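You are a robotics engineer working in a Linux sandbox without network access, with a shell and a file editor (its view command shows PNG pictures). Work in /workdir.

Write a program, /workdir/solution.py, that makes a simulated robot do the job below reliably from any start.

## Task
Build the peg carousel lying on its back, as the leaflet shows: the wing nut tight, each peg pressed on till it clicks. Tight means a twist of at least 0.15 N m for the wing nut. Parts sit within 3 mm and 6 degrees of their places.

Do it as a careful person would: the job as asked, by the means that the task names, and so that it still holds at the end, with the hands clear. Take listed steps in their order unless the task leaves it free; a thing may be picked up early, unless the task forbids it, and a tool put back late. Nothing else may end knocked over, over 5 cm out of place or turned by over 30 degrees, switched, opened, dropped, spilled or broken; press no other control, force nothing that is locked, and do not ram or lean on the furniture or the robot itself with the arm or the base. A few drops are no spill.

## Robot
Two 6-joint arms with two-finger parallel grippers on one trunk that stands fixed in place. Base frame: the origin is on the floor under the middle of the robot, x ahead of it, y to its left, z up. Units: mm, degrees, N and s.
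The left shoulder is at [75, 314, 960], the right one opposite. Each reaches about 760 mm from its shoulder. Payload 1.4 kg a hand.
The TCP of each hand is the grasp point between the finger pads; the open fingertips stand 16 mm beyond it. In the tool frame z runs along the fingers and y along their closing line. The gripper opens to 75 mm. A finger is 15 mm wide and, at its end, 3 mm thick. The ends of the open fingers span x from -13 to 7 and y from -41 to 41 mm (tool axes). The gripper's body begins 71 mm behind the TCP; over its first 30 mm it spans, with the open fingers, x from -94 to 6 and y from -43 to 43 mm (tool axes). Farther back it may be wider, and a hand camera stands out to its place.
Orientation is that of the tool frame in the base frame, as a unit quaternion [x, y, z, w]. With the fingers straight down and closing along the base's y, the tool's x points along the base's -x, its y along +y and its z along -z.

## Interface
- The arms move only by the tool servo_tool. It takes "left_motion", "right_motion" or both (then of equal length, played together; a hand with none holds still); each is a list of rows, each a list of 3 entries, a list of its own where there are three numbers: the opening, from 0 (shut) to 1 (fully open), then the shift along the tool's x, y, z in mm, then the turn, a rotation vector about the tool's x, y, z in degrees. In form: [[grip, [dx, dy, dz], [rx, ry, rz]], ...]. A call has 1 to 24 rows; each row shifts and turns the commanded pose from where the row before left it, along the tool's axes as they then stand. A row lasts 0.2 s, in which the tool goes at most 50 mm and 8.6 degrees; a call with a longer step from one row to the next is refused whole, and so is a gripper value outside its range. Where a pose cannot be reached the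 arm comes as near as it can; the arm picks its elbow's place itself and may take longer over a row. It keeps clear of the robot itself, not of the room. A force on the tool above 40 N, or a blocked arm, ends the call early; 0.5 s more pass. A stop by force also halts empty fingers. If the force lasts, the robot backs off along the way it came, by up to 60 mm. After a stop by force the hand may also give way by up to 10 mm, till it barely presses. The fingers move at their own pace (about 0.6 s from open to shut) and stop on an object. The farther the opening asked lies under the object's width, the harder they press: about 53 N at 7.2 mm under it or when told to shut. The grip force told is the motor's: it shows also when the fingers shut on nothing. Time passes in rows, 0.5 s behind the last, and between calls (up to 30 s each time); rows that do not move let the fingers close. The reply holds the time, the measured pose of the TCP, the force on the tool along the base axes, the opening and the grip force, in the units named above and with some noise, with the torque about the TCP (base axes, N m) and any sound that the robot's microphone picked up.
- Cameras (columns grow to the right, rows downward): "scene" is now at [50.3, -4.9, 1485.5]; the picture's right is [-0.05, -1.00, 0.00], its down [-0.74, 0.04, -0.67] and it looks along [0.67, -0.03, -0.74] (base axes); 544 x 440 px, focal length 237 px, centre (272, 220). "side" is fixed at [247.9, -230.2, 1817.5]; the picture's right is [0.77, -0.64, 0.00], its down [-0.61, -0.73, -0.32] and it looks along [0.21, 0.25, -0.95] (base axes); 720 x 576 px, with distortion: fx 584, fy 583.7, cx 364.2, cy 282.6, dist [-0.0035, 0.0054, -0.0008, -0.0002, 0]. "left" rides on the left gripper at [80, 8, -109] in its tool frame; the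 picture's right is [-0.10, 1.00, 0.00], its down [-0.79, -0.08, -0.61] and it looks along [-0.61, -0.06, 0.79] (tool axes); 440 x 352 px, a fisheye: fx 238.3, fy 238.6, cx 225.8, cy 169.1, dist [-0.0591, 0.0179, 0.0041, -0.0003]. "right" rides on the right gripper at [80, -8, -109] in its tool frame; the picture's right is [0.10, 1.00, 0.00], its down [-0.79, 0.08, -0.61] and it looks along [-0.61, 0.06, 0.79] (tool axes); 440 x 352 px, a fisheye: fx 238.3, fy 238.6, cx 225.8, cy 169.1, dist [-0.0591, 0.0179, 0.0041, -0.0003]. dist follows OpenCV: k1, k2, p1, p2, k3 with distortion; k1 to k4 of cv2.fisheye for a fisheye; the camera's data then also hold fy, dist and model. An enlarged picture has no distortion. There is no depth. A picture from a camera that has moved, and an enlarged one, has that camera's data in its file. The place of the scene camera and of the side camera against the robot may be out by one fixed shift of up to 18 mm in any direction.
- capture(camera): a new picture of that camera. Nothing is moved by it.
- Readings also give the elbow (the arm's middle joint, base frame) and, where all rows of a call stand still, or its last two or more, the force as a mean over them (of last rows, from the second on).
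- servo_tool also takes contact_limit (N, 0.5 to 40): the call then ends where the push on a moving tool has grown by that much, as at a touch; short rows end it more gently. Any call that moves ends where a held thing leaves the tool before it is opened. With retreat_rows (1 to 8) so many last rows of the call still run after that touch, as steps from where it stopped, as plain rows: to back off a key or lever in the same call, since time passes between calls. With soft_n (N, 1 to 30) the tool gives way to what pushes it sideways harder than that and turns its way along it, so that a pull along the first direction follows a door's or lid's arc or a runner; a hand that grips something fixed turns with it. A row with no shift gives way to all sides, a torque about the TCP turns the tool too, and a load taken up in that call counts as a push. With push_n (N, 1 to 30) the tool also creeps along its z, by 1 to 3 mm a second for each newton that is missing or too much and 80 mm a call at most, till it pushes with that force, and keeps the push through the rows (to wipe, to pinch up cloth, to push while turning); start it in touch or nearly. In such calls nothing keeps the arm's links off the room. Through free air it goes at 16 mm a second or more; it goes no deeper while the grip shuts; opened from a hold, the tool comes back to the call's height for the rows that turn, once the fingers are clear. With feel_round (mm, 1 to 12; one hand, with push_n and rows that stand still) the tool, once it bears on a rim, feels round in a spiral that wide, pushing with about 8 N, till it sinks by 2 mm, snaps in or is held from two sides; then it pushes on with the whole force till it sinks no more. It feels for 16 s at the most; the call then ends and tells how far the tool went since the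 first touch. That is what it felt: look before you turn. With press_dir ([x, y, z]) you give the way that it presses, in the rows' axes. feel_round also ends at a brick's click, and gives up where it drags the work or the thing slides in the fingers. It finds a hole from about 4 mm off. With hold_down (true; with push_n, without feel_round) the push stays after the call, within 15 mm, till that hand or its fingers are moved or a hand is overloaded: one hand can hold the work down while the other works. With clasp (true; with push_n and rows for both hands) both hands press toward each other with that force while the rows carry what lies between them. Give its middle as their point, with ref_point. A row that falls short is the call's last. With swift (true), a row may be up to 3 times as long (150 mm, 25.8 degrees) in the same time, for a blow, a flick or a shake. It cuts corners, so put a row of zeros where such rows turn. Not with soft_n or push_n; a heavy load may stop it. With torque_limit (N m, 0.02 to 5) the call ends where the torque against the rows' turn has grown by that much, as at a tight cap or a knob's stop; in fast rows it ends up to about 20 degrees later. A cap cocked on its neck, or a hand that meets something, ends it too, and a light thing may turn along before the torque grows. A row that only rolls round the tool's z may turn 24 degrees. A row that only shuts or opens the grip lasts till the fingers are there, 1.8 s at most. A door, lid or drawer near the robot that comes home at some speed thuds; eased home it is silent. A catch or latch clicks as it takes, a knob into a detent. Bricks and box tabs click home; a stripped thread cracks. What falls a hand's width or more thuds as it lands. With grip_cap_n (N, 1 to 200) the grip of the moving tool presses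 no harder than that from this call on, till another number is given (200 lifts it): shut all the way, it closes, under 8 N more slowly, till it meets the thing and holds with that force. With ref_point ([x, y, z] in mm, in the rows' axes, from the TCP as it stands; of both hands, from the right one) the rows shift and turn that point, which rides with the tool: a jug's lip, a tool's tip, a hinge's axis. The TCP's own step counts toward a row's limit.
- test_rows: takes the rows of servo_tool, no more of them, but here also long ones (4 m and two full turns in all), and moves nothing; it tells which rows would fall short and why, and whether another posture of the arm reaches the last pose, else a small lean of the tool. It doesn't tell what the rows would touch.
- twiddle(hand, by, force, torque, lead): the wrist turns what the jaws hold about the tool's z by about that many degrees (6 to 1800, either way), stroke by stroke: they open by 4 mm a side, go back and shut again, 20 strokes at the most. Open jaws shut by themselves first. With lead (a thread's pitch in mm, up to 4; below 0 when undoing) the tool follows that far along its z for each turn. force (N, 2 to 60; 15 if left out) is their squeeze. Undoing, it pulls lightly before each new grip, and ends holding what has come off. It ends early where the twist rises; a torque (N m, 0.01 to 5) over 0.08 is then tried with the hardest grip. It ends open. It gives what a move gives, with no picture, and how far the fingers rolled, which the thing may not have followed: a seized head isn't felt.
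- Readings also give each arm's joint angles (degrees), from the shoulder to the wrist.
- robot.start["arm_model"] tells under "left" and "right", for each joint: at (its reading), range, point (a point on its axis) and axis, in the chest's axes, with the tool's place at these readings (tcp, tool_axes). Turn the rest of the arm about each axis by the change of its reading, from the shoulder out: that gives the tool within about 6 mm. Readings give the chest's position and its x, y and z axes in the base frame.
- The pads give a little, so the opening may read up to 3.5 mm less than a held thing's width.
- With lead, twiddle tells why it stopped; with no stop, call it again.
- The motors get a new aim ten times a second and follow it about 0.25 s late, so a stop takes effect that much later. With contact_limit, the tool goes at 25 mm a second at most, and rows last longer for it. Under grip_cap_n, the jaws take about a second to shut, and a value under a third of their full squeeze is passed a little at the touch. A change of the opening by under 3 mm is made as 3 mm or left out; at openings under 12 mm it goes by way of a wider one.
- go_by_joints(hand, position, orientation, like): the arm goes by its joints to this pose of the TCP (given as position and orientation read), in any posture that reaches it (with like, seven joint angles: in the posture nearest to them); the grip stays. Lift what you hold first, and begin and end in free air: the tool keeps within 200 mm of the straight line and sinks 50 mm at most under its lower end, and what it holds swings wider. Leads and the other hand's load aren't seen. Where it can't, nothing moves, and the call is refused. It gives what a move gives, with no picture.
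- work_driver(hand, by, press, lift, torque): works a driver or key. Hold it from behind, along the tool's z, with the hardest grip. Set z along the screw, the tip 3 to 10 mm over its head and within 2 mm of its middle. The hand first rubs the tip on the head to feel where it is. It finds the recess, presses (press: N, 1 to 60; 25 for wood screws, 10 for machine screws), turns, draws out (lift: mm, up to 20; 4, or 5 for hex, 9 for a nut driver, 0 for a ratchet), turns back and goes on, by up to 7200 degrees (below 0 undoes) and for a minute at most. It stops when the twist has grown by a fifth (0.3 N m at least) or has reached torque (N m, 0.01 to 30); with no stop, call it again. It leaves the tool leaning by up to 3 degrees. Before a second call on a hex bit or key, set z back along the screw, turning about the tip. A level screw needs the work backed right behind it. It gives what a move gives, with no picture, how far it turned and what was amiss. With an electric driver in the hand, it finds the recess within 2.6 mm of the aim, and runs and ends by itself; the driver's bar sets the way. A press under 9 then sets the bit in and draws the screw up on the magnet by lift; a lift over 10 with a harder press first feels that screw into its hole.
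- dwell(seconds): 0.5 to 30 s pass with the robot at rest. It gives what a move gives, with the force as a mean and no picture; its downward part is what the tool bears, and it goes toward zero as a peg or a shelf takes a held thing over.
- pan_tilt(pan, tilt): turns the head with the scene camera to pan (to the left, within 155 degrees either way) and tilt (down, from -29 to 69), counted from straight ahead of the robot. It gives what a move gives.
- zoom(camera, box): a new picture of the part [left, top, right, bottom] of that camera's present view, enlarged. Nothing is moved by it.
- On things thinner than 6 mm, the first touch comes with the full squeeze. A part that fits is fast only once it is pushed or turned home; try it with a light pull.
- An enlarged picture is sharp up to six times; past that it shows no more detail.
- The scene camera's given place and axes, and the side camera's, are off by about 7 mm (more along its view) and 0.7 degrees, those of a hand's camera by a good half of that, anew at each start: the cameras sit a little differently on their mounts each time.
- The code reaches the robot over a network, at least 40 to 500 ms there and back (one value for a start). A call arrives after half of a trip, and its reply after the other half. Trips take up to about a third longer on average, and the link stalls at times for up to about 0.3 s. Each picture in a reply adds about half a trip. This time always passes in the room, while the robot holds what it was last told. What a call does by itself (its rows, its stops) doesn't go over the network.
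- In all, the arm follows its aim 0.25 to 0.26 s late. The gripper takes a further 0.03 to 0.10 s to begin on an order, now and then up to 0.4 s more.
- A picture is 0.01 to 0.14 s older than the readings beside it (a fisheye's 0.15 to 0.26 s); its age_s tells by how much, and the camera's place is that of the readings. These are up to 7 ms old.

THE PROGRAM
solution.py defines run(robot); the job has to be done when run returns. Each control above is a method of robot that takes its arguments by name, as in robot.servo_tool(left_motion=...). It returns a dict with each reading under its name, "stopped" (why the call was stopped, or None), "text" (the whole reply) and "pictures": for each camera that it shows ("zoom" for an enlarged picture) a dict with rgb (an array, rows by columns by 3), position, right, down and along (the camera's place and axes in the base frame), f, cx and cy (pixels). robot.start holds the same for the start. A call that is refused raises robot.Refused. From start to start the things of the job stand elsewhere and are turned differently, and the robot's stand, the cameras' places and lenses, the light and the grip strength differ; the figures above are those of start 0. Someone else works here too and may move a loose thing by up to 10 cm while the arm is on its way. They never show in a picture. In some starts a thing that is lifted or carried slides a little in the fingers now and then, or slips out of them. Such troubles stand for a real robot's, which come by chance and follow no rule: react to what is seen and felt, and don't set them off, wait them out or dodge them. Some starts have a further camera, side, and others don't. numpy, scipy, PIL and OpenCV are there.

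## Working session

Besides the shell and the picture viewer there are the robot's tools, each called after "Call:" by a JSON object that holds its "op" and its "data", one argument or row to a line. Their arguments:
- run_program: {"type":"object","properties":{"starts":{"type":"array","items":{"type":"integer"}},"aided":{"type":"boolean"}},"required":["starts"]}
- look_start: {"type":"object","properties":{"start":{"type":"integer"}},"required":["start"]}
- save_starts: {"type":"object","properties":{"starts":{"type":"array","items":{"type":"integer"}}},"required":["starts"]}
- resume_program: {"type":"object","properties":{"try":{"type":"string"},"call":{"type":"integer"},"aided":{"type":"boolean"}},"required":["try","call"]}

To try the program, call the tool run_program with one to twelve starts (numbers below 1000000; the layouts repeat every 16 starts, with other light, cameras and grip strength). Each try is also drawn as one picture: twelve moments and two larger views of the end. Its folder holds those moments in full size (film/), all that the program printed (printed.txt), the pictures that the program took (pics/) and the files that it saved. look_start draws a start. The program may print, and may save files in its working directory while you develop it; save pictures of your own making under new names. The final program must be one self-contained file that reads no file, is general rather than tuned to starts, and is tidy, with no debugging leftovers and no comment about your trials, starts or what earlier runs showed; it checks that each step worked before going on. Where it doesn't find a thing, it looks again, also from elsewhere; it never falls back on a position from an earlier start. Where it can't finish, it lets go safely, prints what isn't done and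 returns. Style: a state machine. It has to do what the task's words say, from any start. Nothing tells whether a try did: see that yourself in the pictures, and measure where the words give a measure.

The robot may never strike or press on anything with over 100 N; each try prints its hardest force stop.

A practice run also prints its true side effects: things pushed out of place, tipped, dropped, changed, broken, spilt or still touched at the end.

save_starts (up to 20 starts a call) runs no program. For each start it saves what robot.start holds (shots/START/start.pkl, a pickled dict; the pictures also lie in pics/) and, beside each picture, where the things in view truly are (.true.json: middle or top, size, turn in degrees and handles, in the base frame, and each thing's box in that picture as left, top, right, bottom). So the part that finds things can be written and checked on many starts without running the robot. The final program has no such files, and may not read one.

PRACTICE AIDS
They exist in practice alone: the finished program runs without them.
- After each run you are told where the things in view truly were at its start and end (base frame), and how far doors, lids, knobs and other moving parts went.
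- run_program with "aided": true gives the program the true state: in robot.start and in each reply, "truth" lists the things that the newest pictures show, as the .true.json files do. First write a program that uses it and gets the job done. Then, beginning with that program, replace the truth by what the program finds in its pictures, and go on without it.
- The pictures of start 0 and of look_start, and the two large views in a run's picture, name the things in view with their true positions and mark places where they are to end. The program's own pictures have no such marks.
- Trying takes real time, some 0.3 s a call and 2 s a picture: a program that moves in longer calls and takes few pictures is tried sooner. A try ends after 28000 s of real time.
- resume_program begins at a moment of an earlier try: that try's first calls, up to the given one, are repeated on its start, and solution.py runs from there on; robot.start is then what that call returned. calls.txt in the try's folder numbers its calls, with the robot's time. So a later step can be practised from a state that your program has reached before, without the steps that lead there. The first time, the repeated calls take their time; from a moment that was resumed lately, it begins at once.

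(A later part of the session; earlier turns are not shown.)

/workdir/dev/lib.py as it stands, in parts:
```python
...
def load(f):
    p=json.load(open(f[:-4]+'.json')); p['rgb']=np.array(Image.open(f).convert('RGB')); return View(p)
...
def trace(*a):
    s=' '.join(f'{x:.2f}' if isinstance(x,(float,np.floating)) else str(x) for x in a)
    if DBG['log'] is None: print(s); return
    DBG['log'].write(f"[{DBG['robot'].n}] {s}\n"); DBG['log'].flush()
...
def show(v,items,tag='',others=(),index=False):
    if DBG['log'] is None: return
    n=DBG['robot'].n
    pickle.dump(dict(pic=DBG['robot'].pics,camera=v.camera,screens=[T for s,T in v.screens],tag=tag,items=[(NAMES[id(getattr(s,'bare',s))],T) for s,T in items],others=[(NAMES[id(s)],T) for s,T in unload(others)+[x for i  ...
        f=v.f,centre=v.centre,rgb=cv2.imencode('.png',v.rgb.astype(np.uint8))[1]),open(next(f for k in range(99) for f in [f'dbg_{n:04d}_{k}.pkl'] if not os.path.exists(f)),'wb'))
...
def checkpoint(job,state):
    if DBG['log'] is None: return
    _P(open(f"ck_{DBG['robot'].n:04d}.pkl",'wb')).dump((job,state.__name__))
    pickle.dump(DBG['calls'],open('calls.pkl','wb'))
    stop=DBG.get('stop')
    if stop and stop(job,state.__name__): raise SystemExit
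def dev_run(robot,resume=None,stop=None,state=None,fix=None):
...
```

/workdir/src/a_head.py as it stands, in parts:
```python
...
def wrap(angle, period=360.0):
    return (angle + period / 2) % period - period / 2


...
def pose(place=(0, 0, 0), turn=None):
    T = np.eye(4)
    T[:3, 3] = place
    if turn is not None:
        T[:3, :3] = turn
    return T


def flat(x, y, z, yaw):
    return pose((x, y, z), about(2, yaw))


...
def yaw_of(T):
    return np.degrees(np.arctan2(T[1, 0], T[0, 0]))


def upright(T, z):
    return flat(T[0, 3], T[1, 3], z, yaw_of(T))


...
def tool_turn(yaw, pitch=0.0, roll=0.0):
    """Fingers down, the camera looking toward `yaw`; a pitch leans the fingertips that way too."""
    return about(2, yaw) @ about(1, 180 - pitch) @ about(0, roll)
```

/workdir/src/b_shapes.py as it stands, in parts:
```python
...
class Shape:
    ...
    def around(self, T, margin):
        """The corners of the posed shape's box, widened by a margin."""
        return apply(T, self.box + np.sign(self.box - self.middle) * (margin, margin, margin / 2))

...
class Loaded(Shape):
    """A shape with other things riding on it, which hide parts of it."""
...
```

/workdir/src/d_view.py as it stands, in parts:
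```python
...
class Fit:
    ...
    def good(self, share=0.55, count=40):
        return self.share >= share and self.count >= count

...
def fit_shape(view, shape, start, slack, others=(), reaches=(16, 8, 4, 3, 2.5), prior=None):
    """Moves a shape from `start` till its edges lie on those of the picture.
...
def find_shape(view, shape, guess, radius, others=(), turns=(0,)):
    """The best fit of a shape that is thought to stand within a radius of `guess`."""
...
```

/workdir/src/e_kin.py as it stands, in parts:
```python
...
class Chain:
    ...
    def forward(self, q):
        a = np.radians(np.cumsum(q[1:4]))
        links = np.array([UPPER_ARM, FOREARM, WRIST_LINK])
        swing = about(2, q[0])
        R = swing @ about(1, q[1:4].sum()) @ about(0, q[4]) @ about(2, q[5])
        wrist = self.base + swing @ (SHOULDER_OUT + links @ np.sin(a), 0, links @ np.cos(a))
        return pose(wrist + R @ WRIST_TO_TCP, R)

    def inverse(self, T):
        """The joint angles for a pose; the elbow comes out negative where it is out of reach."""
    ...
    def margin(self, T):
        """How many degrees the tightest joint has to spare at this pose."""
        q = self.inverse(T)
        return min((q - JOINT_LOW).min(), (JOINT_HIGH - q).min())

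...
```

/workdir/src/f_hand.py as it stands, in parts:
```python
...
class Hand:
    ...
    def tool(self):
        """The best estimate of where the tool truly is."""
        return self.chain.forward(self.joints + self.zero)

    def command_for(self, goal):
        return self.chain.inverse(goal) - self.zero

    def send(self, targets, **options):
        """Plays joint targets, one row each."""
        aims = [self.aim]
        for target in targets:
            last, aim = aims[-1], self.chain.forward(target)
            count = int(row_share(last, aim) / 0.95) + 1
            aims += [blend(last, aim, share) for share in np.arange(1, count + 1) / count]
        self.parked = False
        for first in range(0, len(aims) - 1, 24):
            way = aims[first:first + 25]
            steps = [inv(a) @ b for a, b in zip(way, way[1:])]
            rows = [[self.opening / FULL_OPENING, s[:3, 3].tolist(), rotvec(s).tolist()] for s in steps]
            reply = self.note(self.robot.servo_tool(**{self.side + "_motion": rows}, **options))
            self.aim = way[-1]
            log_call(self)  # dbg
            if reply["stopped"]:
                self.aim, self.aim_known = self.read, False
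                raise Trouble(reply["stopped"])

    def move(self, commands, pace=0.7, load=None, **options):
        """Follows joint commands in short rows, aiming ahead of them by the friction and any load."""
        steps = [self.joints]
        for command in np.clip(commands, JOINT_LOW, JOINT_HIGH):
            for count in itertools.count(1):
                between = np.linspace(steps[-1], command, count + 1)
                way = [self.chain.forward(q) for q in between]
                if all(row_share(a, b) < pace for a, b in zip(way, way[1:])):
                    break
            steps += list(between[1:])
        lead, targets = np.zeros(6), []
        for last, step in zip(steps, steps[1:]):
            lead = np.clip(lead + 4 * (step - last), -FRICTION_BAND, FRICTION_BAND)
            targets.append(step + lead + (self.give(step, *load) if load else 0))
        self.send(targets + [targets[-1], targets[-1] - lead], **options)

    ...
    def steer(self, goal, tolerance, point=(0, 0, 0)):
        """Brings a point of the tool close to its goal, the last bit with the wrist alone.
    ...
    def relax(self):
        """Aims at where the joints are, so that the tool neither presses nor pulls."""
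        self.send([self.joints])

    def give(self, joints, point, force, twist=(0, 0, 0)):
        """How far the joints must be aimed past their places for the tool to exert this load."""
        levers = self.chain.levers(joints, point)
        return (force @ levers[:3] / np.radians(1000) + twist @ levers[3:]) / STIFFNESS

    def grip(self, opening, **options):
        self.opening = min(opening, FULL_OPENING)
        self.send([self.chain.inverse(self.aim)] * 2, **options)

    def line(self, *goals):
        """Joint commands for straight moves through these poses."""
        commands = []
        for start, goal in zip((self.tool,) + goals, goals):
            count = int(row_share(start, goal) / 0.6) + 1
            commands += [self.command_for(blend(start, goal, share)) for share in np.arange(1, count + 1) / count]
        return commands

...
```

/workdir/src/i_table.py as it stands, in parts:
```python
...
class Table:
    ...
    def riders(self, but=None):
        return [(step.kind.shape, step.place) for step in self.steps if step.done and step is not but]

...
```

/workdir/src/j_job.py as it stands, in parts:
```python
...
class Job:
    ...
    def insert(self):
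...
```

```bash
cd /workdir && cat src/j_job.py dev/lib.py solution.py
```

```text
# ---------------------------------------------------------------------------------------------
# The state machine: each state is a method that returns the next one
# ---------------------------------------------------------------------------------------------
MOST_TROUBLES = 12
HOVER = 4.5


def backed_off(T, by):
    return T @ pose((0, 0, -by))


class Job:
    def __init__(self, robot):
        self.robot, self.table = robot, Table(robot)
        self.hands = {side: Hand(robot, side) for side in ("left", "right")}
        self.hand = self.hands["left"]
        self.step = self.held = self.base = None
        self.troubles = self.shifts = 0

    def run(self, state=None):
        state = state or self.survey
        while state:
            trace("STATE", state.__name__)  # dbg
            checkpoint(self, state)  # dbg
            try:
                state = state()
            except (Trouble, self.robot.Refused) as trouble:
                print(f"{state.__name__}: {trouble}")
                trace("TROUBLE", trouble)  # dbg
                self.troubles += 1
                state = self.recover if self.troubles < MOST_TROUBLES else None
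        if self.table.pending():
            print("Not done:", ", ".join(step.kind.name for step in self.table.pending()))

    # ----- helpers ---------------------------------------------------------------------------
    @property
    def height(self):
        """A height at which the hand in use, and what it holds, passes over everything."""
        return 850.0 if self.hand.side == "left" and self.table.pending(ARMS) else 905.0

    def use(self, hand):
        if hand is not self.hand:
            self.hand.park(self.height)
            self.hand = hand
        return hand

    def sight(self, shape, guess, radius, others=(), turns=(0,)):
        """Finds an upright thing with the camera of the hand in use."""
        view = self.hand.look(shape.around(guess, radius + 8))
        fit = find_shape(view, shape, guess, radius, others, turns)
        show(view, [(shape, fit.T)], f"sight {fit.share:.2f}", others)  # dbg
        if not fit.good(0.5):
            raise Trouble("a part is not where it was seen before")
        T = upright(self.hand.level_by(fit, guess[2, 3]), guess[2, 3])
        trace("sight", fit.share, fit.count, "raw", (fit.T - guess)[:3, 3], "now", (T - guess)[:2, 3], wrap(yaw_of(T) - yaw_of(guess)), "zero", self.hand.zero)  # dbg
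        return T

    def close_in(self, kind, grasp):
        """From just short of a grasp, goes in and grips."""
        hand = self.hand
        hand.move(hand.line(backed_off(grasp, 15)), pace=0.2)
        hand.steer(backed_off(grasp, 15), 2.0)
        hand.move(hand.line(grasp), pace=0.12)
        hand.steer(grasp, 1.2)
        trace("grasp error", (inv(grasp) @ hand.tool)[:3, 3], rotvec(inv(grasp) @ hand.tool))  # dbg
        hand.grip(0)
        trace("width", hand.width)  # dbg
        if not -4.5 < hand.width - kind.width < 2.5:
            raise Trouble(f"the fingers have missed the {kind.name}")

    def let_go(self, opening, back=30.0):
        hand = self.hand
        hand.relax()
        hand.grip(opening)
        self.held = None
        hand.move(hand.line(shifted(hand.tool, back * UP)), pace=0.2)

    # ----- states ----------------------------------------------------------------------------
    def survey(self):
        for hand in self.hands.values():
            hand.park(905.0)
            if not hand.mount_known:
                hand.find_fingers()
        self.table.survey()
        return self.plan

    def plan(self):
        table = self.table
        if not table.pending():
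            return self.inspect
        kind = table.pending()[0].kind
        options = table.pending(kind) if kind is PEGS else table.pending()[:1]
        costs = [seat_cost(self.hands[kind.side], kind, table.hub @ step.seat) for step in options]
        self.step = options[int(np.argmin(costs))]
        misplaced = kind is ARMS and apart(table.hub, pose(self.site())) > 25 and self.shifts < 4
        return self.shift_hub if misplaced or min(costs) > 6 else self.fetch

    def site(self):
        table = self.table
        return choose_site(self.hands.values(), table.trays, table.edge,
                           [place for shape, T in table.strewn() for place in apply(T, shape.box[::7])
                            if table.floor_at(place) == TABLE_Z])

    def shift_hub(self):
        """Puts the hub where there is room, turned so that the next seats can be reached."""
        table = self.table
        self.shifts += 1
        kind = HUBS if table.pending(NUTS) else CAROUSELS
        hand, grasp, turn = choose_shift(self.hands, list(self.hands.values()), table, kind, self.site())
        self.use(hand).opening = kind.opening
        hand.move(hand.route(backed_off(table.hub @ grasp, 60), self.height))
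        hub = self.sight(table.carousel(), table.hub, 40, turns=(-6, 0, 6))
        table.correct("hub", hub[:3, 3] - table.hub[:3, 3])
        table.hub = hub
        hand, grasp, turn = choose_shift(self.hands, [hand], table, kind, self.site())
        target = flat(*self.site(), yaw_of(table.hub) + turn)
        trace("shift", hand.side, table.hub[:2, 3], yaw_of(table.hub), "to", target[:2, 3], yaw_of(target), "grasp", rotvec(grasp @ pose(turn=tool_turn(0).T)))  # dbg
        hand.move(hand.line(backed_off(table.hub @ grasp, 50), backed_off(table.hub @ grasp, 30)), pace=0.5)
        table.hub = self.sight(table.carousel(), table.hub, 8)
        self.close_in(kind, table.hub @ grasp)
        self.held = inv(hand.tool) @ table.hub
        grasp = inv(self.held)
        if table.riders():
            way = hub_way(table.hub, target[:3, 3], turn + 3.5 * np.sign(turn), 20) + [target]
            hand.move(hand.line(*(shifted(hub, -1.0 * UP) @ grasp for hub in way)), pace=0.45)
        else:
            hand.move(hand.route(shifted(target, 12 * UP) @ grasp, hand.tool[2, 3] + 45), pace=0.5)
            hand.move(hand.line(shifted(target, -5 * UP) @ grasp), pace=0.08)
        table.hub = upright(hand.tool @ self.held, TABLE_Z)
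        self.let_go(kind.opening, 45)
        table.hub = self.sight(table.carousel(), table.hub, 16, turns=(-12, -6, 0, 6, 12))
        trace("hub off target", (inv(target) @ table.hub)[:2, 3], yaw_of(inv(target) @ table.hub))  # dbg
        return self.plan

    def fetch(self):
        """Takes a part for the step in hand and brings it over its seat."""
        table, kind = self.table, self.step.kind
        hand = self.use(self.hands[kind.side])
        seats = kind.variants(table.hub @ self.step.seat)

        def best_grasp(part):
            return choose_grasp(hand, kind, part.T, seats, obstacles(table.strewn(part) + table.built()),
                                obstacles(table.strewn(part) + [b for b in table.built() if b[0] is PEG]))

        parts = [part for part in table.loose if part.kind is kind]
        part = min(parts, key=lambda part: best_grasp(part)[0] + apart(part.T, table.hub) / 200, default=None)
        if part is None or best_grasp(part)[1] is None:
            raise Trouble(f"no {kind.name} is to be had")
        hand.opening = kind.opening
        hand.move(hand.route(backed_off(part.T @ best_grasp(part)[1], 60), self.height))
        seen = self.sight(kind.shape, part.T, 20 if table.confirmed else 36, turns=(-5, 0, 5))
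        table.correct(hand.side, seen[:3, 3] - part.T[:3, 3])
        part.T = seen
        cost, grasp, held = best_grasp(part)
        trace("grasp", kind.name, part.T[:2, 3], cost, grasp is not None and rotvec(grasp @ pose(turn=tool_turn(0).T)))  # dbg
        if grasp is None:
            raise Trouble(f"the {kind.name} is out of reach")
        hand.move(hand.line(backed_off(part.T @ grasp, 50), backed_off(part.T @ grasp, 28)), pace=0.5)
        part.T = self.sight(kind.shape, part.T, 4, table.strewn(part))
        self.close_in(kind, part.T @ grasp)
        table.loose.remove(part)
        self.held = held @ pose(((inv(hand.tool @ held) @ part.T)[:3, 3] * (1, 0, 1)))
        self.turn = min(kind.variants(pose()), key=lambda turn: strain(
            hand, table.hub @ self.step.seat @ turn @ inv(held), kind.width + 12, obstacles(table.strewn())))
        over = shifted(table.hub @ self.step.seat @ self.turn, (kind.entry + 25) * UP)
        hand.move(hand.route(over @ inv(self.held), self.height))
        self.base = table.hub @ self.step.carrier.place if self.step.carrier else table.hub
        self.measure(20)
        return self.align

    @property
    def seat(self):
        carrier = self.step.carrier
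        return self.base @ (inv(carrier.seat) if carrier else pose()) @ self.step.seat @ self.turn

    def measure(self, radius=0):
        """Finds the held part and what it goes onto in one picture; gives its pose from the seat."""
        table, hand, kind, carrier = self.table, self.hand, self.step.kind, self.step.carrier
        base, others = (ARM, table.built(carrier)) if carrier else (table.carousel(), [])
        part = hand.tool @ self.held
        focus = base.around(self.base, radius) if base is not ARM else apply(self.base, base.box) 
        view = hand.look(np.vstack([focus, apply(part, kind.shape.box * (kind is not ARMS) + (0, 0, 1))]))
        held = fit_shape(view, kind.shape, part, kind.play, reaches=(12, 8, 5, 3, 2.5))
        fit = find_shape(view, base, self.base, radius, others + [(kind.shape, held.T)], (-4, 0, 4))
        held = fit_shape(view, kind.shape, held.T, kind.play, others + [(base, fit.T)], (4, 3, 2.5), prior=part)
        show(view, [(base, fit.T), (kind.shape, held.T)], f"measure {fit.share:.2f} {held.share:.2f}", others)  # dbg
        if not (fit.good(0.45) and held.good(0.4, 25)):
            raise Trouble(f"the {kind.name} or its seat is not to be seen")
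        self.held = inv(hand.tool) @ held.T
        self.base = hand.level_by(fit, TABLE_Z)
        table.hub = upright(self.base @ inv(carrier.place) if carrier else self.base, TABLE_Z)
        off = inv(self.seat) @ hand.tool @ self.held
        trace("measure", fit.share, fit.count, held.share, held.count, "held", self.held[:3, 3], "off", off[:3, 3], rotvec(off), "zero", hand.zero)  # dbg
        return off

    def landing(self, height):
        """The turn of the shoulder alone that brings the part to this height over its seat, and its pose then."""
        hand = self.hand
        turns = np.arange(-5, 8, 0.05)
        poses = [inv(self.seat) @ hand.chain.forward(hand.joints + hand.zero + turn * SHOULDER) @ self.held
                 for turn in turns]
        best = int(np.argmin([abs(T[2, 3] - height) for T in poses]))
        return turns[best], poses[best]

    def align(self):
        """Hovers so that lowering the shoulder alone will put the part on its pin or stud."""
        hand, kind = self.hand, self.step.kind
        for attempt in range(6):
            entry = self.seat @ pose((0, 0, kind.entry - 1))
            joints = hand.chain.inverse(entry @ inv(self.held))
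            lever = np.linalg.norm((entry[:3, 3] - hand.chain.base)[:2]) - SHOULDER_OUT
            hover = hand.chain.forward(joints - SHOULDER * np.degrees((HOVER + 1) / lever))
            if row_share(hand.tool, hover) > 0.2:
                hand.move(hand.line(shifted(hover, 3 * UP)), pace=0.15)
            hand.steer(hover, 0.6 * kind.tolerance, apply(self.held, (0, 0, 0)))
            self.measure()
            off = self.landing(kind.entry - 1)[1]
            trace("landing", off[:2, 3], rotvec(off))  # dbg
            if np.linalg.norm(off[:2, 3]) < kind.tolerance * (1 + 0.15 * attempt) and np.abs(rotvec(off)).max() < 2.5:
                return self.insert
        raise Trouble(f"the {kind.name} will not line up")

    def insert(self):
        hand, kind = self.hand, self.step.kind
        lowered = hand.joints + SHOULDER * (self.landing(kind.entry - 4)[0] + FRICTION_BAND[1] + 0.3)
        hand.send(list(np.linspace(hand.joints, lowered, 4)[1:]) + [lowered] * 2)
        off = inv(self.seat) @ hand.tool @ self.held
        trace("entered", off[:3, 3], hand.force)  # dbg
        if off[2, 3] < kind.entry - 2:
            hand.move(hand.line(shifted(hand.tool, -(off[2, 3] + 2) * UP)), pace=0.05)
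        off = self.measure()
        trace("force", hand.force)  # dbg
        if off[2, 3] > 3.5:
            self.step.tries += 1
            if self.step.tries % 4 == 0:
                raise Trouble(f"the {kind.name} will not go down")
            hand.move(hand.line(shifted(hand.tool, (kind.entry + HOVER + 2 - off[2, 3]) * UP)), 0.1)
            return self.align
        return self.release

    def release(self):
        kind = self.step.kind
        self.step.place = inv(self.table.hub) @ self.seat
        self.let_go(kind.width + 16)
        self.step.done = True
        return self.plan

    def inspect(self):
        return None

    def recover(self):
        return self.survey if self.held is None and self.hand.width > 20 and self.troubles < 3 else None


def run(robot):
    Job(robot).run()
import glob as _g
import pickle,json,time,os,sys,traceback
from PIL import Image
for _f in sorted(_g.glob('/workdir/src/[a-y]_*.py')): exec(compile(open(_f).read(),_f,'exec'))
np.set_printoptions(precision=1,suppress=True,linewidth=200,legacy='1.25')
def load(f):
    p=json.load(open(f[:-4]+'.json')); p['rgb']=np.array(Image.open(f).convert('RGB')); return View(p)
def draw(v,items,scale=1.5,others=()):
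    im=cv2.resize(v.rgb,None,fx=scale,fy=scale,interpolation=cv2.INTER_CUBIC).clip(0,255).astype(np.uint8)
    for sh,T in items:
        e=Edges(v,sh,T,[o for o in list(items)+list(others) if o[1] is not T],most=300)
        if not len(e.point): continue
        px,t,a=e.locate(v,T); tg,_,s=e.search(v,T,3)
        ok=(np.linalg.norm(tg-px,axis=1)<1.3)&(s>0.1)
        for p,o in zip(px,ok):
            cv2.circle(im,tuple((((p+0.5)*scale-0.5)*16).astype(int)),10,(0,0,255) if o else (255,0,0),-1,cv2.LINE_AA,4)
    return im
def save(ims,f,cols=2):
    h=max(i.shape[0] for i in ims);w=max(i.shape[1] for i in ims)
    M=np.zeros((h*((len(ims)+cols-1)//cols),w*cols,3),np.uint8)
    for k,i in enumerate(ims): M[k//cols*h:k//cols*h+i.shape[0],k%cols*w:k%cols*w+i.shape[1]]=i
    Image.fromarray(M).save(f)
DBG={'n':0,'calls':[],'log':None,'clock':0,'robot':None}
def trace(*a):
    s=' '.join(f'{x:.2f}' if isinstance(x,(float,np.floating)) else str(x) for x in a)
    if DBG['log'] is None: print(s); return
    DBG['log'].write(f"[{DBG['robot'].n}] {s}\n"); DBG['log'].flush()
def unload(L): return [(s2,T@T2) for s,T in L for s2,T2 in getattr(s,'things',[(s,np.eye(4))])]
def show(v,items,tag='',others=(),index=False):
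    if DBG['log'] is None: return
    n=DBG['robot'].n
    pickle.dump(dict(pic=DBG['robot'].pics,camera=v.camera,screens=[T for s,T in v.screens],tag=tag,items=[(NAMES[id(getattr(s,'bare',s))],T) for s,T in items],others=[(NAMES[id(s)],T) for s,T in unload(others)+[x for i in items for x in unload([i])[1:]]],
        f=v.f,centre=v.centre,rgb=cv2.imencode('.png',v.rgb.astype(np.uint8))[1]),open(next(f for k in range(99) for f in [f'dbg_{n:04d}_{k}.pkl'] if not os.path.exists(f)),'wb'))
SHAPES=dict(hub=HUB,arm=ARM,disc=DISC,nut=NUT,peg=PEG); NAMES={id(v):k for k,v in SHAPES.items()}
def unshow(f):
    d=pickle.load(open(f,'rb')); C=d['camera']
    v=View(dict(rgb=cv2.imdecode(d['rgb'],1),f=d['f'],cx=d['centre'][0]+0.5,cy=d['centre'][1]+0.5,position=C[:3,3],right=C[:3,0],down=C[:3,1],along=C[:3,2]))
    v.screens=list(zip([PALM,FINGERS[-1],FINGERS[1]],d['screens']))
    return v,[(SHAPES[n],T) for n,T in d['items']],[(SHAPES[n],T) for n,T in d['others']],d['tag']
def log_call(h):
    r=h.reply
    DBG['calls'].append((DBG['robot'].n,h.side,h.joints,h.chain.inverse(h.aim),np.array(r.get(h.side+'_mean force',h.force)),np.array(r[h.side+'_torque']),h.width,h.zero))
    extra={k:v for k,v in r.items() if not k.startswith(('left','right','chest','head','clock','text','pictures','truth','stops so','stopped'))}
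    known=('left','right','chest','head','clock','stops so')
    lines=[l for l in r['text'].split('\n') if not l.startswith(known)]
    if lines or extra: trace('   !!',lines,extra)
class Spy:
    def __init__(s,robot):
        s.r=robot; s.n=0; s.pics=0; s.Refused=robot.Refused; s.start=dict(robot.start)
        if 'arm_model' not in s.start or 'left' not in s.start.get('pictures',{}):
            s.start['arm_model']=pickle.load(open('/workdir/shots/0/start.pkl','rb'))['arm_model']
            s.start['pictures']={c:robot.capture(camera=c)['pictures'][c] for c in ('left','right','scene')}; s.n=3
    def __getattr__(s,k):
        def f(**kw):
            s.n+=1; return getattr(s.r,k)(**kw)
        return f
def debug_run(robot,fn):
    DBG['robot']=Spy(robot); DBG['log']=open('log.txt','w'); t=time.time()
    try: fn(DBG['robot'])
    finally:
        pickle.dump(DBG['calls'],open('calls.pkl','wb')); print('real %.0f s, cpu %.0f s'%(time.time()-t,time.process_time()))

KINDS={k:v for k,v in globals().items() if isinstance(v,(Kind,Shape))}
class _P(pickle.Pickler):
    def persistent_id(s,o):
        if isinstance(o,Spy): return 'robot'
        for k,v in KINDS.items():
            if o is v: return k
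        if isinstance(o,dict) and 'rgb' in o and 'dist' in o: return ('lens',{k:v for k,v in o.items() if k!='rgb'},o['rgb'].shape)
        if isinstance(o,dict) and 'pictures' in o: return ('reply',)
class _U(pickle.Unpickler):
    def persistent_load(s,k):
        if k=='robot': return DBG['robot']
        if isinstance(k,tuple): return dict(k[1],rgb=np.zeros(k[2],np.uint8)) if k[0]=='lens' else {}
        return KINDS[k]
def checkpoint(job,state):
    if DBG['log'] is None: return
    _P(open(f"ck_{DBG['robot'].n:04d}.pkl",'wb')).dump((job,state.__name__))
    pickle.dump(DBG['calls'],open('calls.pkl','wb'))
    stop=DBG.get('stop')
    if stop and stop(job,state.__name__): raise SystemExit
def dev_run(robot,resume=None,stop=None,state=None,fix=None):
    DBG['stop']=stop; DBG['log']=open('log.txt','w'); t=time.time()
    if resume:
        DBG['robot']=spy=Spy.__new__(Spy); spy.r=robot; spy.pics=0; spy.Refused=robot.Refused; spy.start=robot.start; spy.n=resume[1]
        job,name=_U(open(_g.glob(f'/workdir/runs/{resume[0]}*/ck_{resume[1]:04d}.pkl')[0],'rb')).load()
    else:
        DBG['robot']=Spy(robot); job=Job(DBG['robot']); name='survey'
    try:
        if fix: fix(job)
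        job.run(getattr(job,state or name))
    except SystemExit: pass
    except Exception: traceback.print_exc(limit=-3)
    finally:
        pickle.dump(DBG['calls'],open('calls.pkl','wb')); print('real %.0f s, cpu %.0f s'%(time.time()-t,time.process_time()))
import sys; sys.path.insert(0,'/workdir/dev')
from lib import *
def exp(job):
    hand=job.hand; table=job.table; table.steps[7].done=True
    nut=hand.tool@job.held; table.hub=table.hub@flat(0,0,0,60)
    G=pose((0,0,16),tool_turn(90,10))@pose((0,0,-9)); pt=inv(G)[:3,3]
    def say(tag): trace(tag,(hand.tool@inv(G))[:3,3]-nut[:3,3],yaw_of(hand.tool@inv(G)),'F',hand.force,'M',np.array(hand.reply['right_torque'])*100,'w',hand.width)
    def look():
        nonlocal nut
        v=hand.look(HUB.around(table.hub,8)); table.steps[7].place=inv(table.hub)@nut
        fh=find_shape(v,table.carousel(),table.hub,8,turns=range(-24,31,6))
        fn=find_shape(v,NUT,nut,6,turns=(-8,0,8)); show(v,[(NUT,fn.T)],'',[]); rel=inv(fh.T)@fn.T
        trace('look',fh.share,fn.share,'nut',rel[:3,3]-(0,0,27.4),yaw_of(fn.T),'hub',fh.T[:3,3],yaw_of(fh.T))
        table.hub=upright(fh.T,TABLE_Z); nut=upright(fn.T,fn.T[2,3])
    hand.opening=66; look()
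    for k in range(5):
        y=yaw_of(nut)+90; start=-40+(y+40)%180 if k==0 else 50+(y-50)%180
        nut=flat(*nut[:3,3],start-90); cur=yaw_of(hand.tool@inv(G)@flat(0,0,0,90))
        hand.move(hand.line(*[flat(*nut[:3,3]+5*UP,a-90)@G for a in np.linspace(cur,start,12)]),0.85)
        look(); hand.steer(nut@G,1.2,pt); hand.grip(0); say('grip')
        if k==0:
            q=hand.joints
            for F in (5,10,15,20,25,30,20,10):
                hand.send([q+hand.give(q,pt,np.array([0,0,-F]))]*4); say(f'press {F}'); trace('   dq',hand.joints-q, hand.chain.inverse(hand.aim)-hand.joints)
        c=(hand.tool@inv(G))[:3,3]; load=(pt,np.array([0,0,-12.]))
        for a0,a1 in zip(np.linspace(start,-45,4),np.linspace(start,-45,4)[1:]):
            hand.move([hand.command_for(flat(*c,a-90)@G) for a in np.linspace(a0,a1,6)[1:]],0.85,load); say('turn')
        nut=upright(hand.tool@inv(G),nut[2,3])
        hand.relax(); hand.grip(66); say('open'); look()
    job.held=inv(hand.tool)@nut; checkpoint(job,job.plan)
    raise SystemExit
def run(robot):
    dev_run(robot,resume=('020',796),fix=exp)
```

View /workdir/start0/pics/000_side.png

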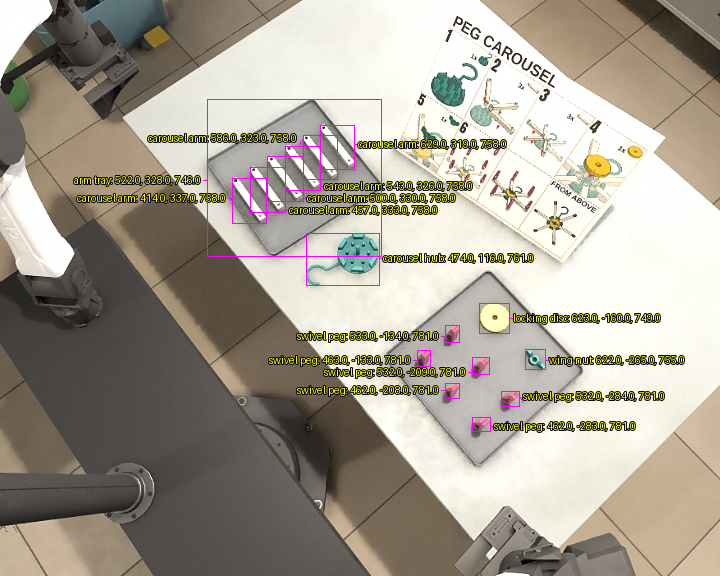

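```bash
cd /workdir && ls runs runs/020* runs/019* | head -120; cat tools/lg.sh tools/dbg.py tools/calls.py; tools/lg.sh 020 | tail -40
```

```text
runs:
002_start0
003_start0
004_start0
005_start0
006_start0
007_start0
008_start0
009_start13
010_start13
011_start13
012_start13
013_start1
014_start12
014_start7
015_start1
016_start1
017_start1
018_start1
019_start1
020_start1
021_start1

runs/019_start1:
calls.pkl
calls.txt
ck_0718.pkl
ck_0739.pkl
ck_0758.pkl
ck_0761.pkl
ck_0764.pkl
ck_0776.pkl
ck_0783.pkl
dbg_0724_0.pkl
dbg_0726_0.pkl
dbg_0739_0.pkl
dbg_0744_0.pkl
dbg_0748_0.pkl
dbg_0752_0.pkl
dbg_0755_0.pkl
dbg_0758_0.pkl
dbg_0761_0.pkl
dbg_0767_0.pkl
dbg_0769_0.pkl
dbg_0776_0.pkl
dbg_0783_0.pkl
film
film.png
log.txt
pics
printed.txt
solution.py

runs/020_start1:
calls.pkl
calls.txt
ck_0796.pkl
dbg_0785_0.pkl
dbg_0788_0.pkl
dbg_0793_0.pkl
dbg_0796_0.pkl
film
film.png
log.txt
pics
printed.txt
solution.py
#!/bin/bash
# lg.sh RUN from to
grep -v "  steer" /workdir/runs/$1*/log.txt | sed 's/zero.*//' | awk -v a=${2:-0} -v b=${3:-99999} '{n=substr($1,2)+0} n>=a && n<=b' | cut -c1-${W:-170}
import sys,glob; sys.path.insert(0,'/workdir/dev')
from lib import *
d=glob.glob(f'/workdir/runs/{sys.argv[1]}*')[0]; ims=[]
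args=[a for a in sys.argv[2:] if not a.startswith('-')]; raw='-r' in sys.argv; sc=1.5 if '-b' in sys.argv else 0.7 if '-s' in sys.argv else 0.9
for a in args:
    lo,hi=(a.split(':')*2)[:2]
    for f in sorted(glob.glob(d+'/dbg_*.pkl')):
        n=int(f.split('dbg_')[1][:4])
        if int(lo)<=n<=int(hi):
            v,items,others,tag=unshow(f); im=draw(v,[] if raw else items,sc,others); cv2.putText(im,f'{n} {tag}',(4,14),0,0.5,(255,0,0),1); ims.append(im)
save(ims[:15],'/workdir/v/a.png',min(len(ims),3 if sc>1 else 5 if sc<0.8 else 4))
import pickle,sys,glob,numpy as np
np.set_printoptions(precision=2,suppress=True,linewidth=200,sign=' ',floatmode='fixed')
C=pickle.load(open(glob.glob(f'/workdir/runs/{sys.argv[1]}*/calls.pkl')[0],'rb')); lo,hi=int(sys.argv[2]),int(sys.argv[3]); prev={}
for n,side,j,a,F,M,w,z in C:
    if lo<=n<=hi and side in prev: print(n,side[0],'ask',a-prev[side],'off',j-a,'F',F.round(1).tolist())
    prev[side]=j
[784] low [-2.2  0.9 11.8] [-0.2  1.   0.2] F [-3.1 -2.4  3.4] M [0. 2. 2.] w 41.00
[785] measure 0.66 334 0.66 159 held [-1.   0.2 23.7] off [-0.5 -1.4 12.5] [-0.7  0.6 -0.5] 
[786] turn [-0.5 -3.   6.9] [-0.9  0.3 28.1] F [-0.5  0.4  2.1] M [  7.  -5. -12.] w 41.00
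[787] turn [ 1.9 -1.8  6.1] [-0.1 -0.4 56.7] F [2.4 2.9 5.1] M [ -3.   5. -12.] w 41.00
[788] measure 0.60 311 0.74 159 held [-1.   0.2 23.4] off [ 1.6 -0.6  6.3] [ 0.1 -0.3 67.6] 
[789] turn [ 0.3 -0.5  6.3] [-0.3  0.3 38.8] F [-0.1 -1.5  5.9] M [18.  9.  7.] w 41.00
[790] turn [-1.5 -0.4  6.1] [-0.7  0.6 10. ] F [-0.4 -1.6  4.7] M [ 4. 11.  7.] w 41.00
[791] turn [-2.5  0.7  6.4] [ -0.4   1.  -14.3] F [3.5 3.6 5.5] M [-24.   8.   9.] w 41.00
[792] turn [-6.3  0.4  6.6] [ -0.4   1.1 -15.2] F [5.4 3.2 3.4] M [-15.  14.   4.] w 41.00
[793] measure 0.64 293 0.71 147 held [-0.7  0.1 22.7] off [-0.2 -1.3  6.6] [ -0.4   0.5 -14.3] 
[795] open [-6.2  2.2  8. ] [ 0.8  1.  13.8] F [ 0.5  1.5 -0.1] M [-2. -5. -4.] w 60.00
[796] 0.77 [-2.9 -1.7  6.9] [-0.2 -0.4 13.3]
```

```bash
cd /workdir && python tools/dbg.py 020 793:796 -b && cat runs/020*/solution.py && tools/lg.sh 021 | head -30
```

```text
import sys; sys.path.insert(0,'/workdir/dev')
from lib import *
def exp(job):
    hand=job.hand; kind=NUTS
    def say(tag):
        off=inv(job.seat)@hand.tool@job.held; r=hand.reply
        trace(tag,off[:3,3],rotvec(off),'F',hand.force,'M',np.array(r['right_torque'])*100,'w',hand.width)
    lowered = hand.joints + SHOULDER * (job.landing(kind.entry - 4)[0] + FRICTION_BAND[1] + 0.3)
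    hand.send(list(np.linspace(hand.joints, lowered, 4)[1:]) + [lowered] * 2); say('low')
    job.measure()
    axis=upright(hand.tool@job.held,(hand.tool@job.held)[2,3]); G=inv(job.held); pt=job.held[:3,3]
    for sgn,n in ((1,2),(-1,4)):
        for k in range(n):
            axis=upright(hand.tool@job.held,(hand.tool@job.held)[2,3])
            q=[hand.command_for(axis@flat(0,0,0,sgn*a)@G) for a in np.arange(5,31,5)]
            q=[c+hand.chain.levers(c,pt)[:3].T@(0,0,-5.)/np.radians(1000)/STIFFNESS for c in q]
            hand.send([c+np.sign(q[-1]-q[0])*FRICTION_BAND*0.7 for c in q]+[q[-1]]); say('turn')
        job.measure()
    hand.relax(); hand.grip(60); say('open')
    v=hand.look(NUT.around(hand.tool@job.held,25)); f=fit_shape(v,NUT,hand.tool@job.held,(4,4,4,6,6,6)); show(v,[(NUT,f.T)]); off=inv(job.seat)@f.T; trace(f.share,off[:3,3],rotvec(off))
    checkpoint(job,job.plan)
    raise SystemExit
def run(robot):
    dev_run(robot,resume=('019',783),fix=exp)
[797] look 0.63 0.77 nut [1.5 0.4 6.2] 44.68 hub [337.8  -4.9 740.6] -56.08
[801] look 0.20 0.24 nut [27.8 -6.4  1.7] 55.35 hub [324.4  10.7 729.7] -33.50
[816] grip [-9.7 -1.5 13.9] 74.55 F [ 1.5  1.4 -1.1] M [-4. -3. -5.] w 0.00
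[817] press 5 [-9.8 -1.5 13.9] 74.55 F [ 3.8  2.7 -1. ] M [-4. -2. -3.] w 0.00
[817]    dq [ 0.  0. -0. -0. -0.  0.] [-0.   1.4  0.8  0.3 -0.3  0. ]
[818] press 10 [-13.1  -4.2  11.8] 74.48 F [1.6 1.3 0.8] M [-5. -8. -5.] w 0.00
[818]    dq [ 0.1  0.1  0.4  0.2 -0.1  0.2] [-0.1  2.8  1.2  0.3 -0.5 -0.1]
[819] press 15 [-21.8 -12.    3.4] 74.46 F [-0.3 -0.6  1.3] M [ 0. -9.  4.] w 0.00
[819]    dq [ 0.1  0.9  1.3  0.7 -0.3  0.3] [-0.1  3.4  1.2  0.  -0.5 -0.1]
[820] press 20 [-29.2 -18.6  -6.8] 74.57 F [ 0.3 -0.4  2.1] M [ 5. -7. -3.] w 0.00
[820]    dq [ 0.1  2.3  1.9  1.  -0.6  0.2] [-0.1  3.4  1.5 -0.  -0.5  0. ]
[821] press 25 [-34.2 -23.3 -12.2] 74.70 F [0.8 0.2 4.7] M [-1.  2. -3.] w 0.00
[821]    dq [ 0.2  2.8  2.7  0.9 -0.7  0.1] [-0.2  4.4  1.5  0.4 -0.7  0.1]
[822] press 30 [-34.9 -23.4 -13.2] 74.59 F [2.  1.2 8.8] M [-1.  3. -3.] w 0.00
[822]    dq [ 0.2  2.8  2.8  0.7 -0.8  0.3] [-0.2  5.7  2.2  0.8 -0.9  0. ]
[823] press 20 [-33.7 -23.2 -11.5] 74.68 F [1.5 0.1 3.5] M [ 0. -2. -3.] w 0.00
[823]    dq [ 0.2  2.6  2.7  0.8 -0.7  0.1] [-0.2  3.1  0.6  0.2 -0.5  0.1]
[824] press 10 [-29.  -17.   -4.3] 74.75 F [ 0.9 -0.2 -2.2] M [-4. -2.  4.] w 0.00
[824]    dq [ 0.4  1.9  1.9  1.  -0.5  0.2] [-0.4  1.  -0.2 -0.5 -0.1 -0.1]
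[825] turn [-47.5 -23.8 -10.1] -13.77 F [-2.2 -1.9  1.1] M [0. 1. 6.] w 0.00
[826] turn [-42.9 -22.5  -9.8] -73.59 F [-1.  -1.7  0.8] M [ 4. -1.  8.] w 0.00
[827] turn [-44.7 -25.9 -10. ] -133.12 F [ 0.  -0.1  1.7] M [5. 4. 6.] w 0.00
[829] open [-2.5  1.2 -1.7] -132.60 F [-0.3 -0.5 -2.7] M [ 2. -6. -3.] w 66.40
[830] look 0.70 0.28 nut [-13.8 -52.  -15. ] -127.66 hub [345.1   4.6 740.4] -27.55
[833] look 0.12 0.12 nut [-42.1 -49.2  -9. ] 45.52 hub [348.2  14.8 733.4] -1.88
[848] grip [1.8 5.9 7.3] 46.12 F [ 1.1  1.2 -2.4] M [ 2.  0. -6.] w 0.00
[849] turn [-15.5  -3.6  -1.9] -8.72 F [ 1.7  1.5 -0.1] M [3. 0. 8.] w 0.00
[850] turn [-11.6  -2.8  -1.4] -70.95 F [-0.6  0.2 -0.5] M [5. 1. 5.] w 0.00
[851] turn [-10.8  -3.4  -0.9] -133.25 F [ 1.6  2.3 -1. ] M [1. 0. 5.] w 0.00
[853] open [2.5 4.9 7.7] -132.97 F [ 1.3  1.2 -2.3] M [-1.  5. -3.] w 66.10
```

View /workdir/v/a.png

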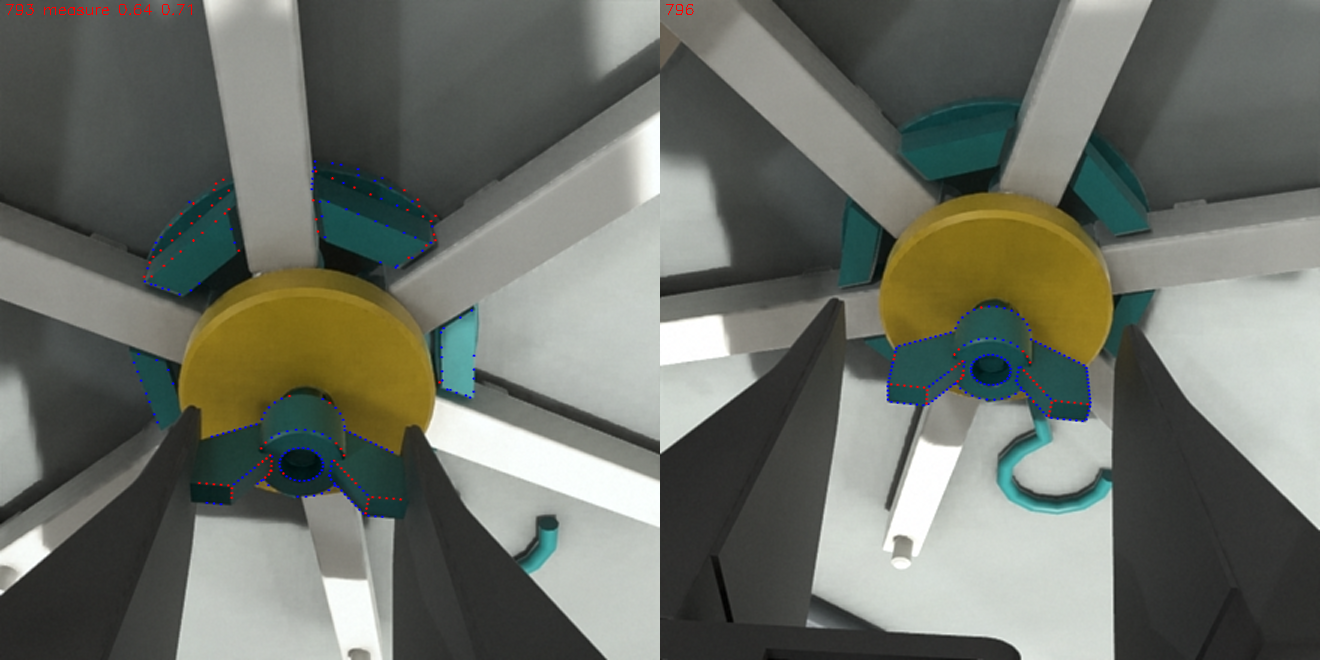

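```bash
cd /workdir && python tools/dbg.py 021 797:833 && python tools/calls.py 021 797 803
```

```text
799 r ask [  2.05  -0.00  -0.35   8.52  -5.30 -70.01] off [ -1.03  -0.19   0.37   5.48  -0.92 -27.92] F [3.4, 2.9, -1.4]
800 r ask [ 0.73  1.49 -1.15 -6.08  1.62 28.52] off [ -0.73  -1.40   1.10   6.24  -1.54 -29.57] F [1.0, 0.8, -0.6]
802 r ask [ 0.00  3.22  0.59 -7.75  1.61 18.09] off [  0.01  -3.25  -0.41   7.53  -1.41 -18.66] F [-0.6, -1.3, 0.0]
803 r ask [ 0.00  3.25  0.41 -7.53  1.41 18.66] off [ -0.00  -2.17   0.13   5.84   0.35 -19.00] F [0.0, -0.1, -1.6]
```

View /workdir/v/a.png

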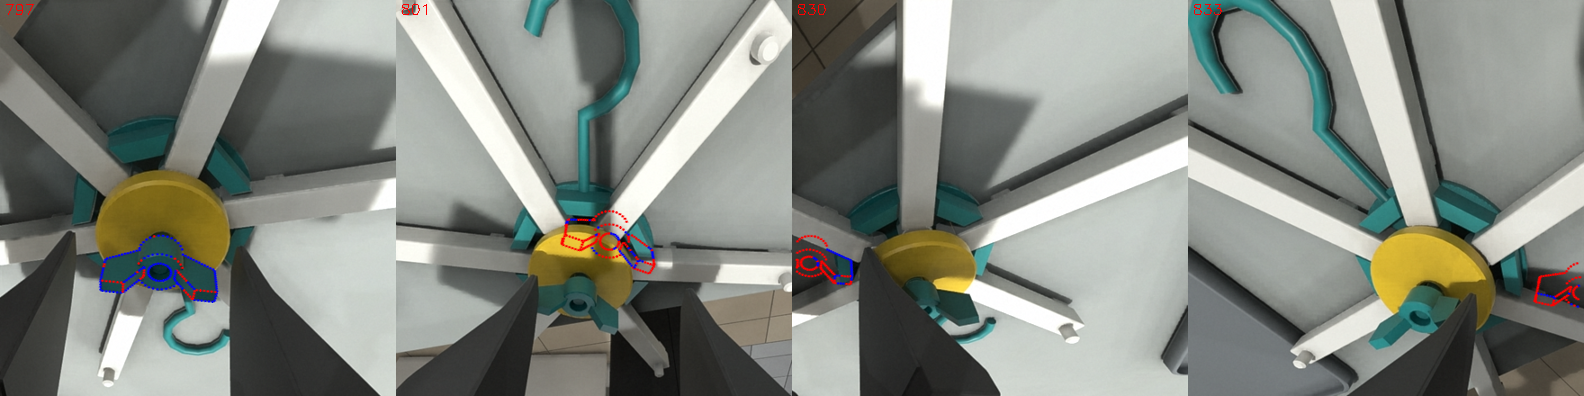

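```bash
cd /workdir && python - <<'E'
import pickle,glob,numpy as np
np.set_printoptions(precision=1,suppress=True,linewidth=200)
C=pickle.load(open('runs/021_start1/calls.pkl','rb'))
for n,side,j,a,F,M,w,z in C[:6]: print(n,j,a,z)
E
sed -n 796,803p runs/021_start1/calls.txt | cut -c1-250; grep '!!' runs/021_start1/log.txt | head -5 | cut -c1-400; python - <<'E'
import pickle
s=pickle.load(open('/workdir/shots/1/start.pkl','rb'))
for side in ('left','right'): print(s['arm_model'][side]['range'], s['arm_model'][side]['at'])
E
```

```text
798 [ 46.6  37.8  78.4  52.1  -4.8 -17.1] [46.5 38.7 77.9 50.1  1.5  8.4] [ 0.1 -1.1  2.8  1.3 -0.6  0.3]
799 [  47.6   37.6   78.4   66.1  -11.  -115.1] [ 48.6  37.8  78.   60.6 -10.1 -87.1] [ 0.1 -1.1  2.8  1.3 -0.6  0.3]
800 [  47.6   37.7   78.3   66.3  -10.9 -116.1] [ 48.3  39.1  77.2  60.   -9.4 -86.5] [ 0.1 -1.1  2.8  1.3 -0.6  0.3]
802 [  47.6   37.7   78.5   66.1  -10.7 -116.7] [ 47.6  40.9  78.9  58.5  -9.3 -98. ] [ 0.1 -1.1  2.8  1.3 -0.6  0.3]
803 [  47.6   38.7   79.1   64.4   -9.  -117. ] [ 47.6  40.9  78.9  58.5  -9.3 -98. ] [ 0.1 -1.1  2.8  1.3 -0.6  0.3]
804 [  47.6   38.8   79.1   64.4   -9.2 -116.9] [ 47.6  40.9  79.1  58.5  -9.3 -98. ] [ 0.1 -1.1  2.8  1.3 -0.6  0.3]
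796 1160.4 s zoom
797 1160.5 s zoom
798 1166.6 s servo_tool
799 1171.9 s servo_tool
800 1172.9 s servo_tool
801 1173.0 s zoom
802 1174.4 s servo_tool
803 1175.5 s servo_tool
[[-148.0, 173.0], [-88.0, 118.0], [0.0, 0.0], [2.0, 175.0], [-88.0, 88.0], [2.0, 178.0], [-118.0, 118.0]] [41.95, 12.26, 0.0, 88.91, 78.45, 89.61, 41.38]
[[-148.0, 173.0], [-88.0, 118.0], [0.0, 0.0], [2.0, 175.0], [-88.0, 88.0], [2.0, 178.0], [-118.0, 118.0]] [27.67, 9.88, 0.0, 93.82, 76.02, 89.3, 27.29]
```

```bash
cd /workdir && python - <<'E'
import re
p='src/f_hand.py'; s=open(p).read()
s=s.replace("""        for target in targets:
            last, aim = aims[-1], self.chain.forward(target)""","""        for target in np.clip(targets, JOINT_LOW + 1, JOINT_HIGH - 1):
            last, aim = aims[-1], self.chain.forward(target)""")
s=s.replace("for command in np.clip(commands, JOINT_LOW, JOINT_HIGH):","for command in commands:")
open(p,'w').write(s)
E
cat > solution.py <<'E'
import sys; sys.path.insert(0,'/workdir/dev')
from lib import *
G=pose((0,0,16),tool_turn(90,15))@pose((0,0,-9)); pt=inv(G)[:3,3]
def exp(job):
    hand=job.hand; table=job.table
    job.insert(); nut=hand.tool@job.held; nut=upright(nut,nut[2,3])
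    hand.relax(); hand.grip(75); job.held=None
    def say(tag): trace(tag,(hand.tool@inv(G))[:3,3]-nut[:3,3],yaw_of(hand.tool@inv(G)),'F',hand.force,'M',np.array(hand.reply['right_torque'])*100,'w',hand.width)
    def look():
        nonlocal nut
        v=hand.look(HUB.around(table.hub,8))
        fn=find_shape(v,NUT,nut,10,turns=(-8,0,8))
        d=flat(*fn.T[:2,3],fn.T[2,3]-nut[2,3]+TABLE_Z+ARM_TOP,0)
        fd=fit_shape(v,DISC,d,(3,3,3,4,4,1),[(NUT,fn.T)])
        fh=find_shape(v,Loaded(HUB,table.riders()+[(NUT,inv(table.hub)@nut)]),fd.T@flat(0,0,-ARM_TOP,yaw_of(table.hub)-yaw_of(fd.T)),5,turns=range(-24,31,6))
        show(v,[(NUT,fn.T),(DISC,fd.T),(HUB,fh.T)],'',[]); rel=inv(fd.T)@fn.T
        trace('look',fn.share,fd.share,fh.share,'nut',rel[:3,3]-(0,0,10),yaw_of(fn.T),'hub',fh.T[:3,3],yaw_of(fh.T),'nut on hub',(inv(fh.T)@fn.T)[:3,3]-(0,0,27.4))
        if not fn.good(0.5): raise SystemExit
        table.hub=upright(fh.T,TABLE_Z); nut=upright(fn.T,fn.T[2,3])
    look()
    best=max((min(hand.chain.margin(flat(*nut[:3,3],m+a)@G) for a in (-92,-45,0,45,92)),m) for m in range(-180,180,5)); trace('best',best); end=best[1]-90
    for k in range(3):
        start=end+(yaw_of(nut)-end-20)%180+20; cur=end+wrap(yaw_of(hand.tool@inv(G))-end-90)+90
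        nut=flat(*nut[:3,3],start)
        hand.move(hand.line(*[flat(*nut[:3,3],a)@G for a in np.linspace(cur,start,12)]),0.85)
        look(); hand.steer(nut@G,1.2,pt); hand.grip(0); say('grip')
        if k==0:
            q=hand.joints
            for F in (5,10,15,20,25,30,40,20,10):
                hand.send([q+hand.give(q,pt,np.array([0,0,-F]))]*4); say(f'press {F}'); trace('   dq',hand.joints-q, hand.chain.inverse(hand.aim)-hand.joints)
        c=(hand.tool@inv(G))[:3,3]; load=(pt,np.array([0,0,-15.]))
        for a0,a1 in zip(np.linspace(start,end,4),np.linspace(start,end,4)[1:]):
            hand.move([hand.command_for(flat(*c,a)@G) for a in np.linspace(a0,a1,6)[1:]],0.85,load); say('turn')
        nut=upright(hand.tool@inv(G),nut[2,3])
        hand.relax(); hand.grip(75); say('open'); look()
    job.nut=nut; job.end=end; checkpoint(job,job.plan)
    raise SystemExit
def run(robot):
    dev_run(robot,resume=('019',783),fix=exp)
E
```

```text
(no output)
```

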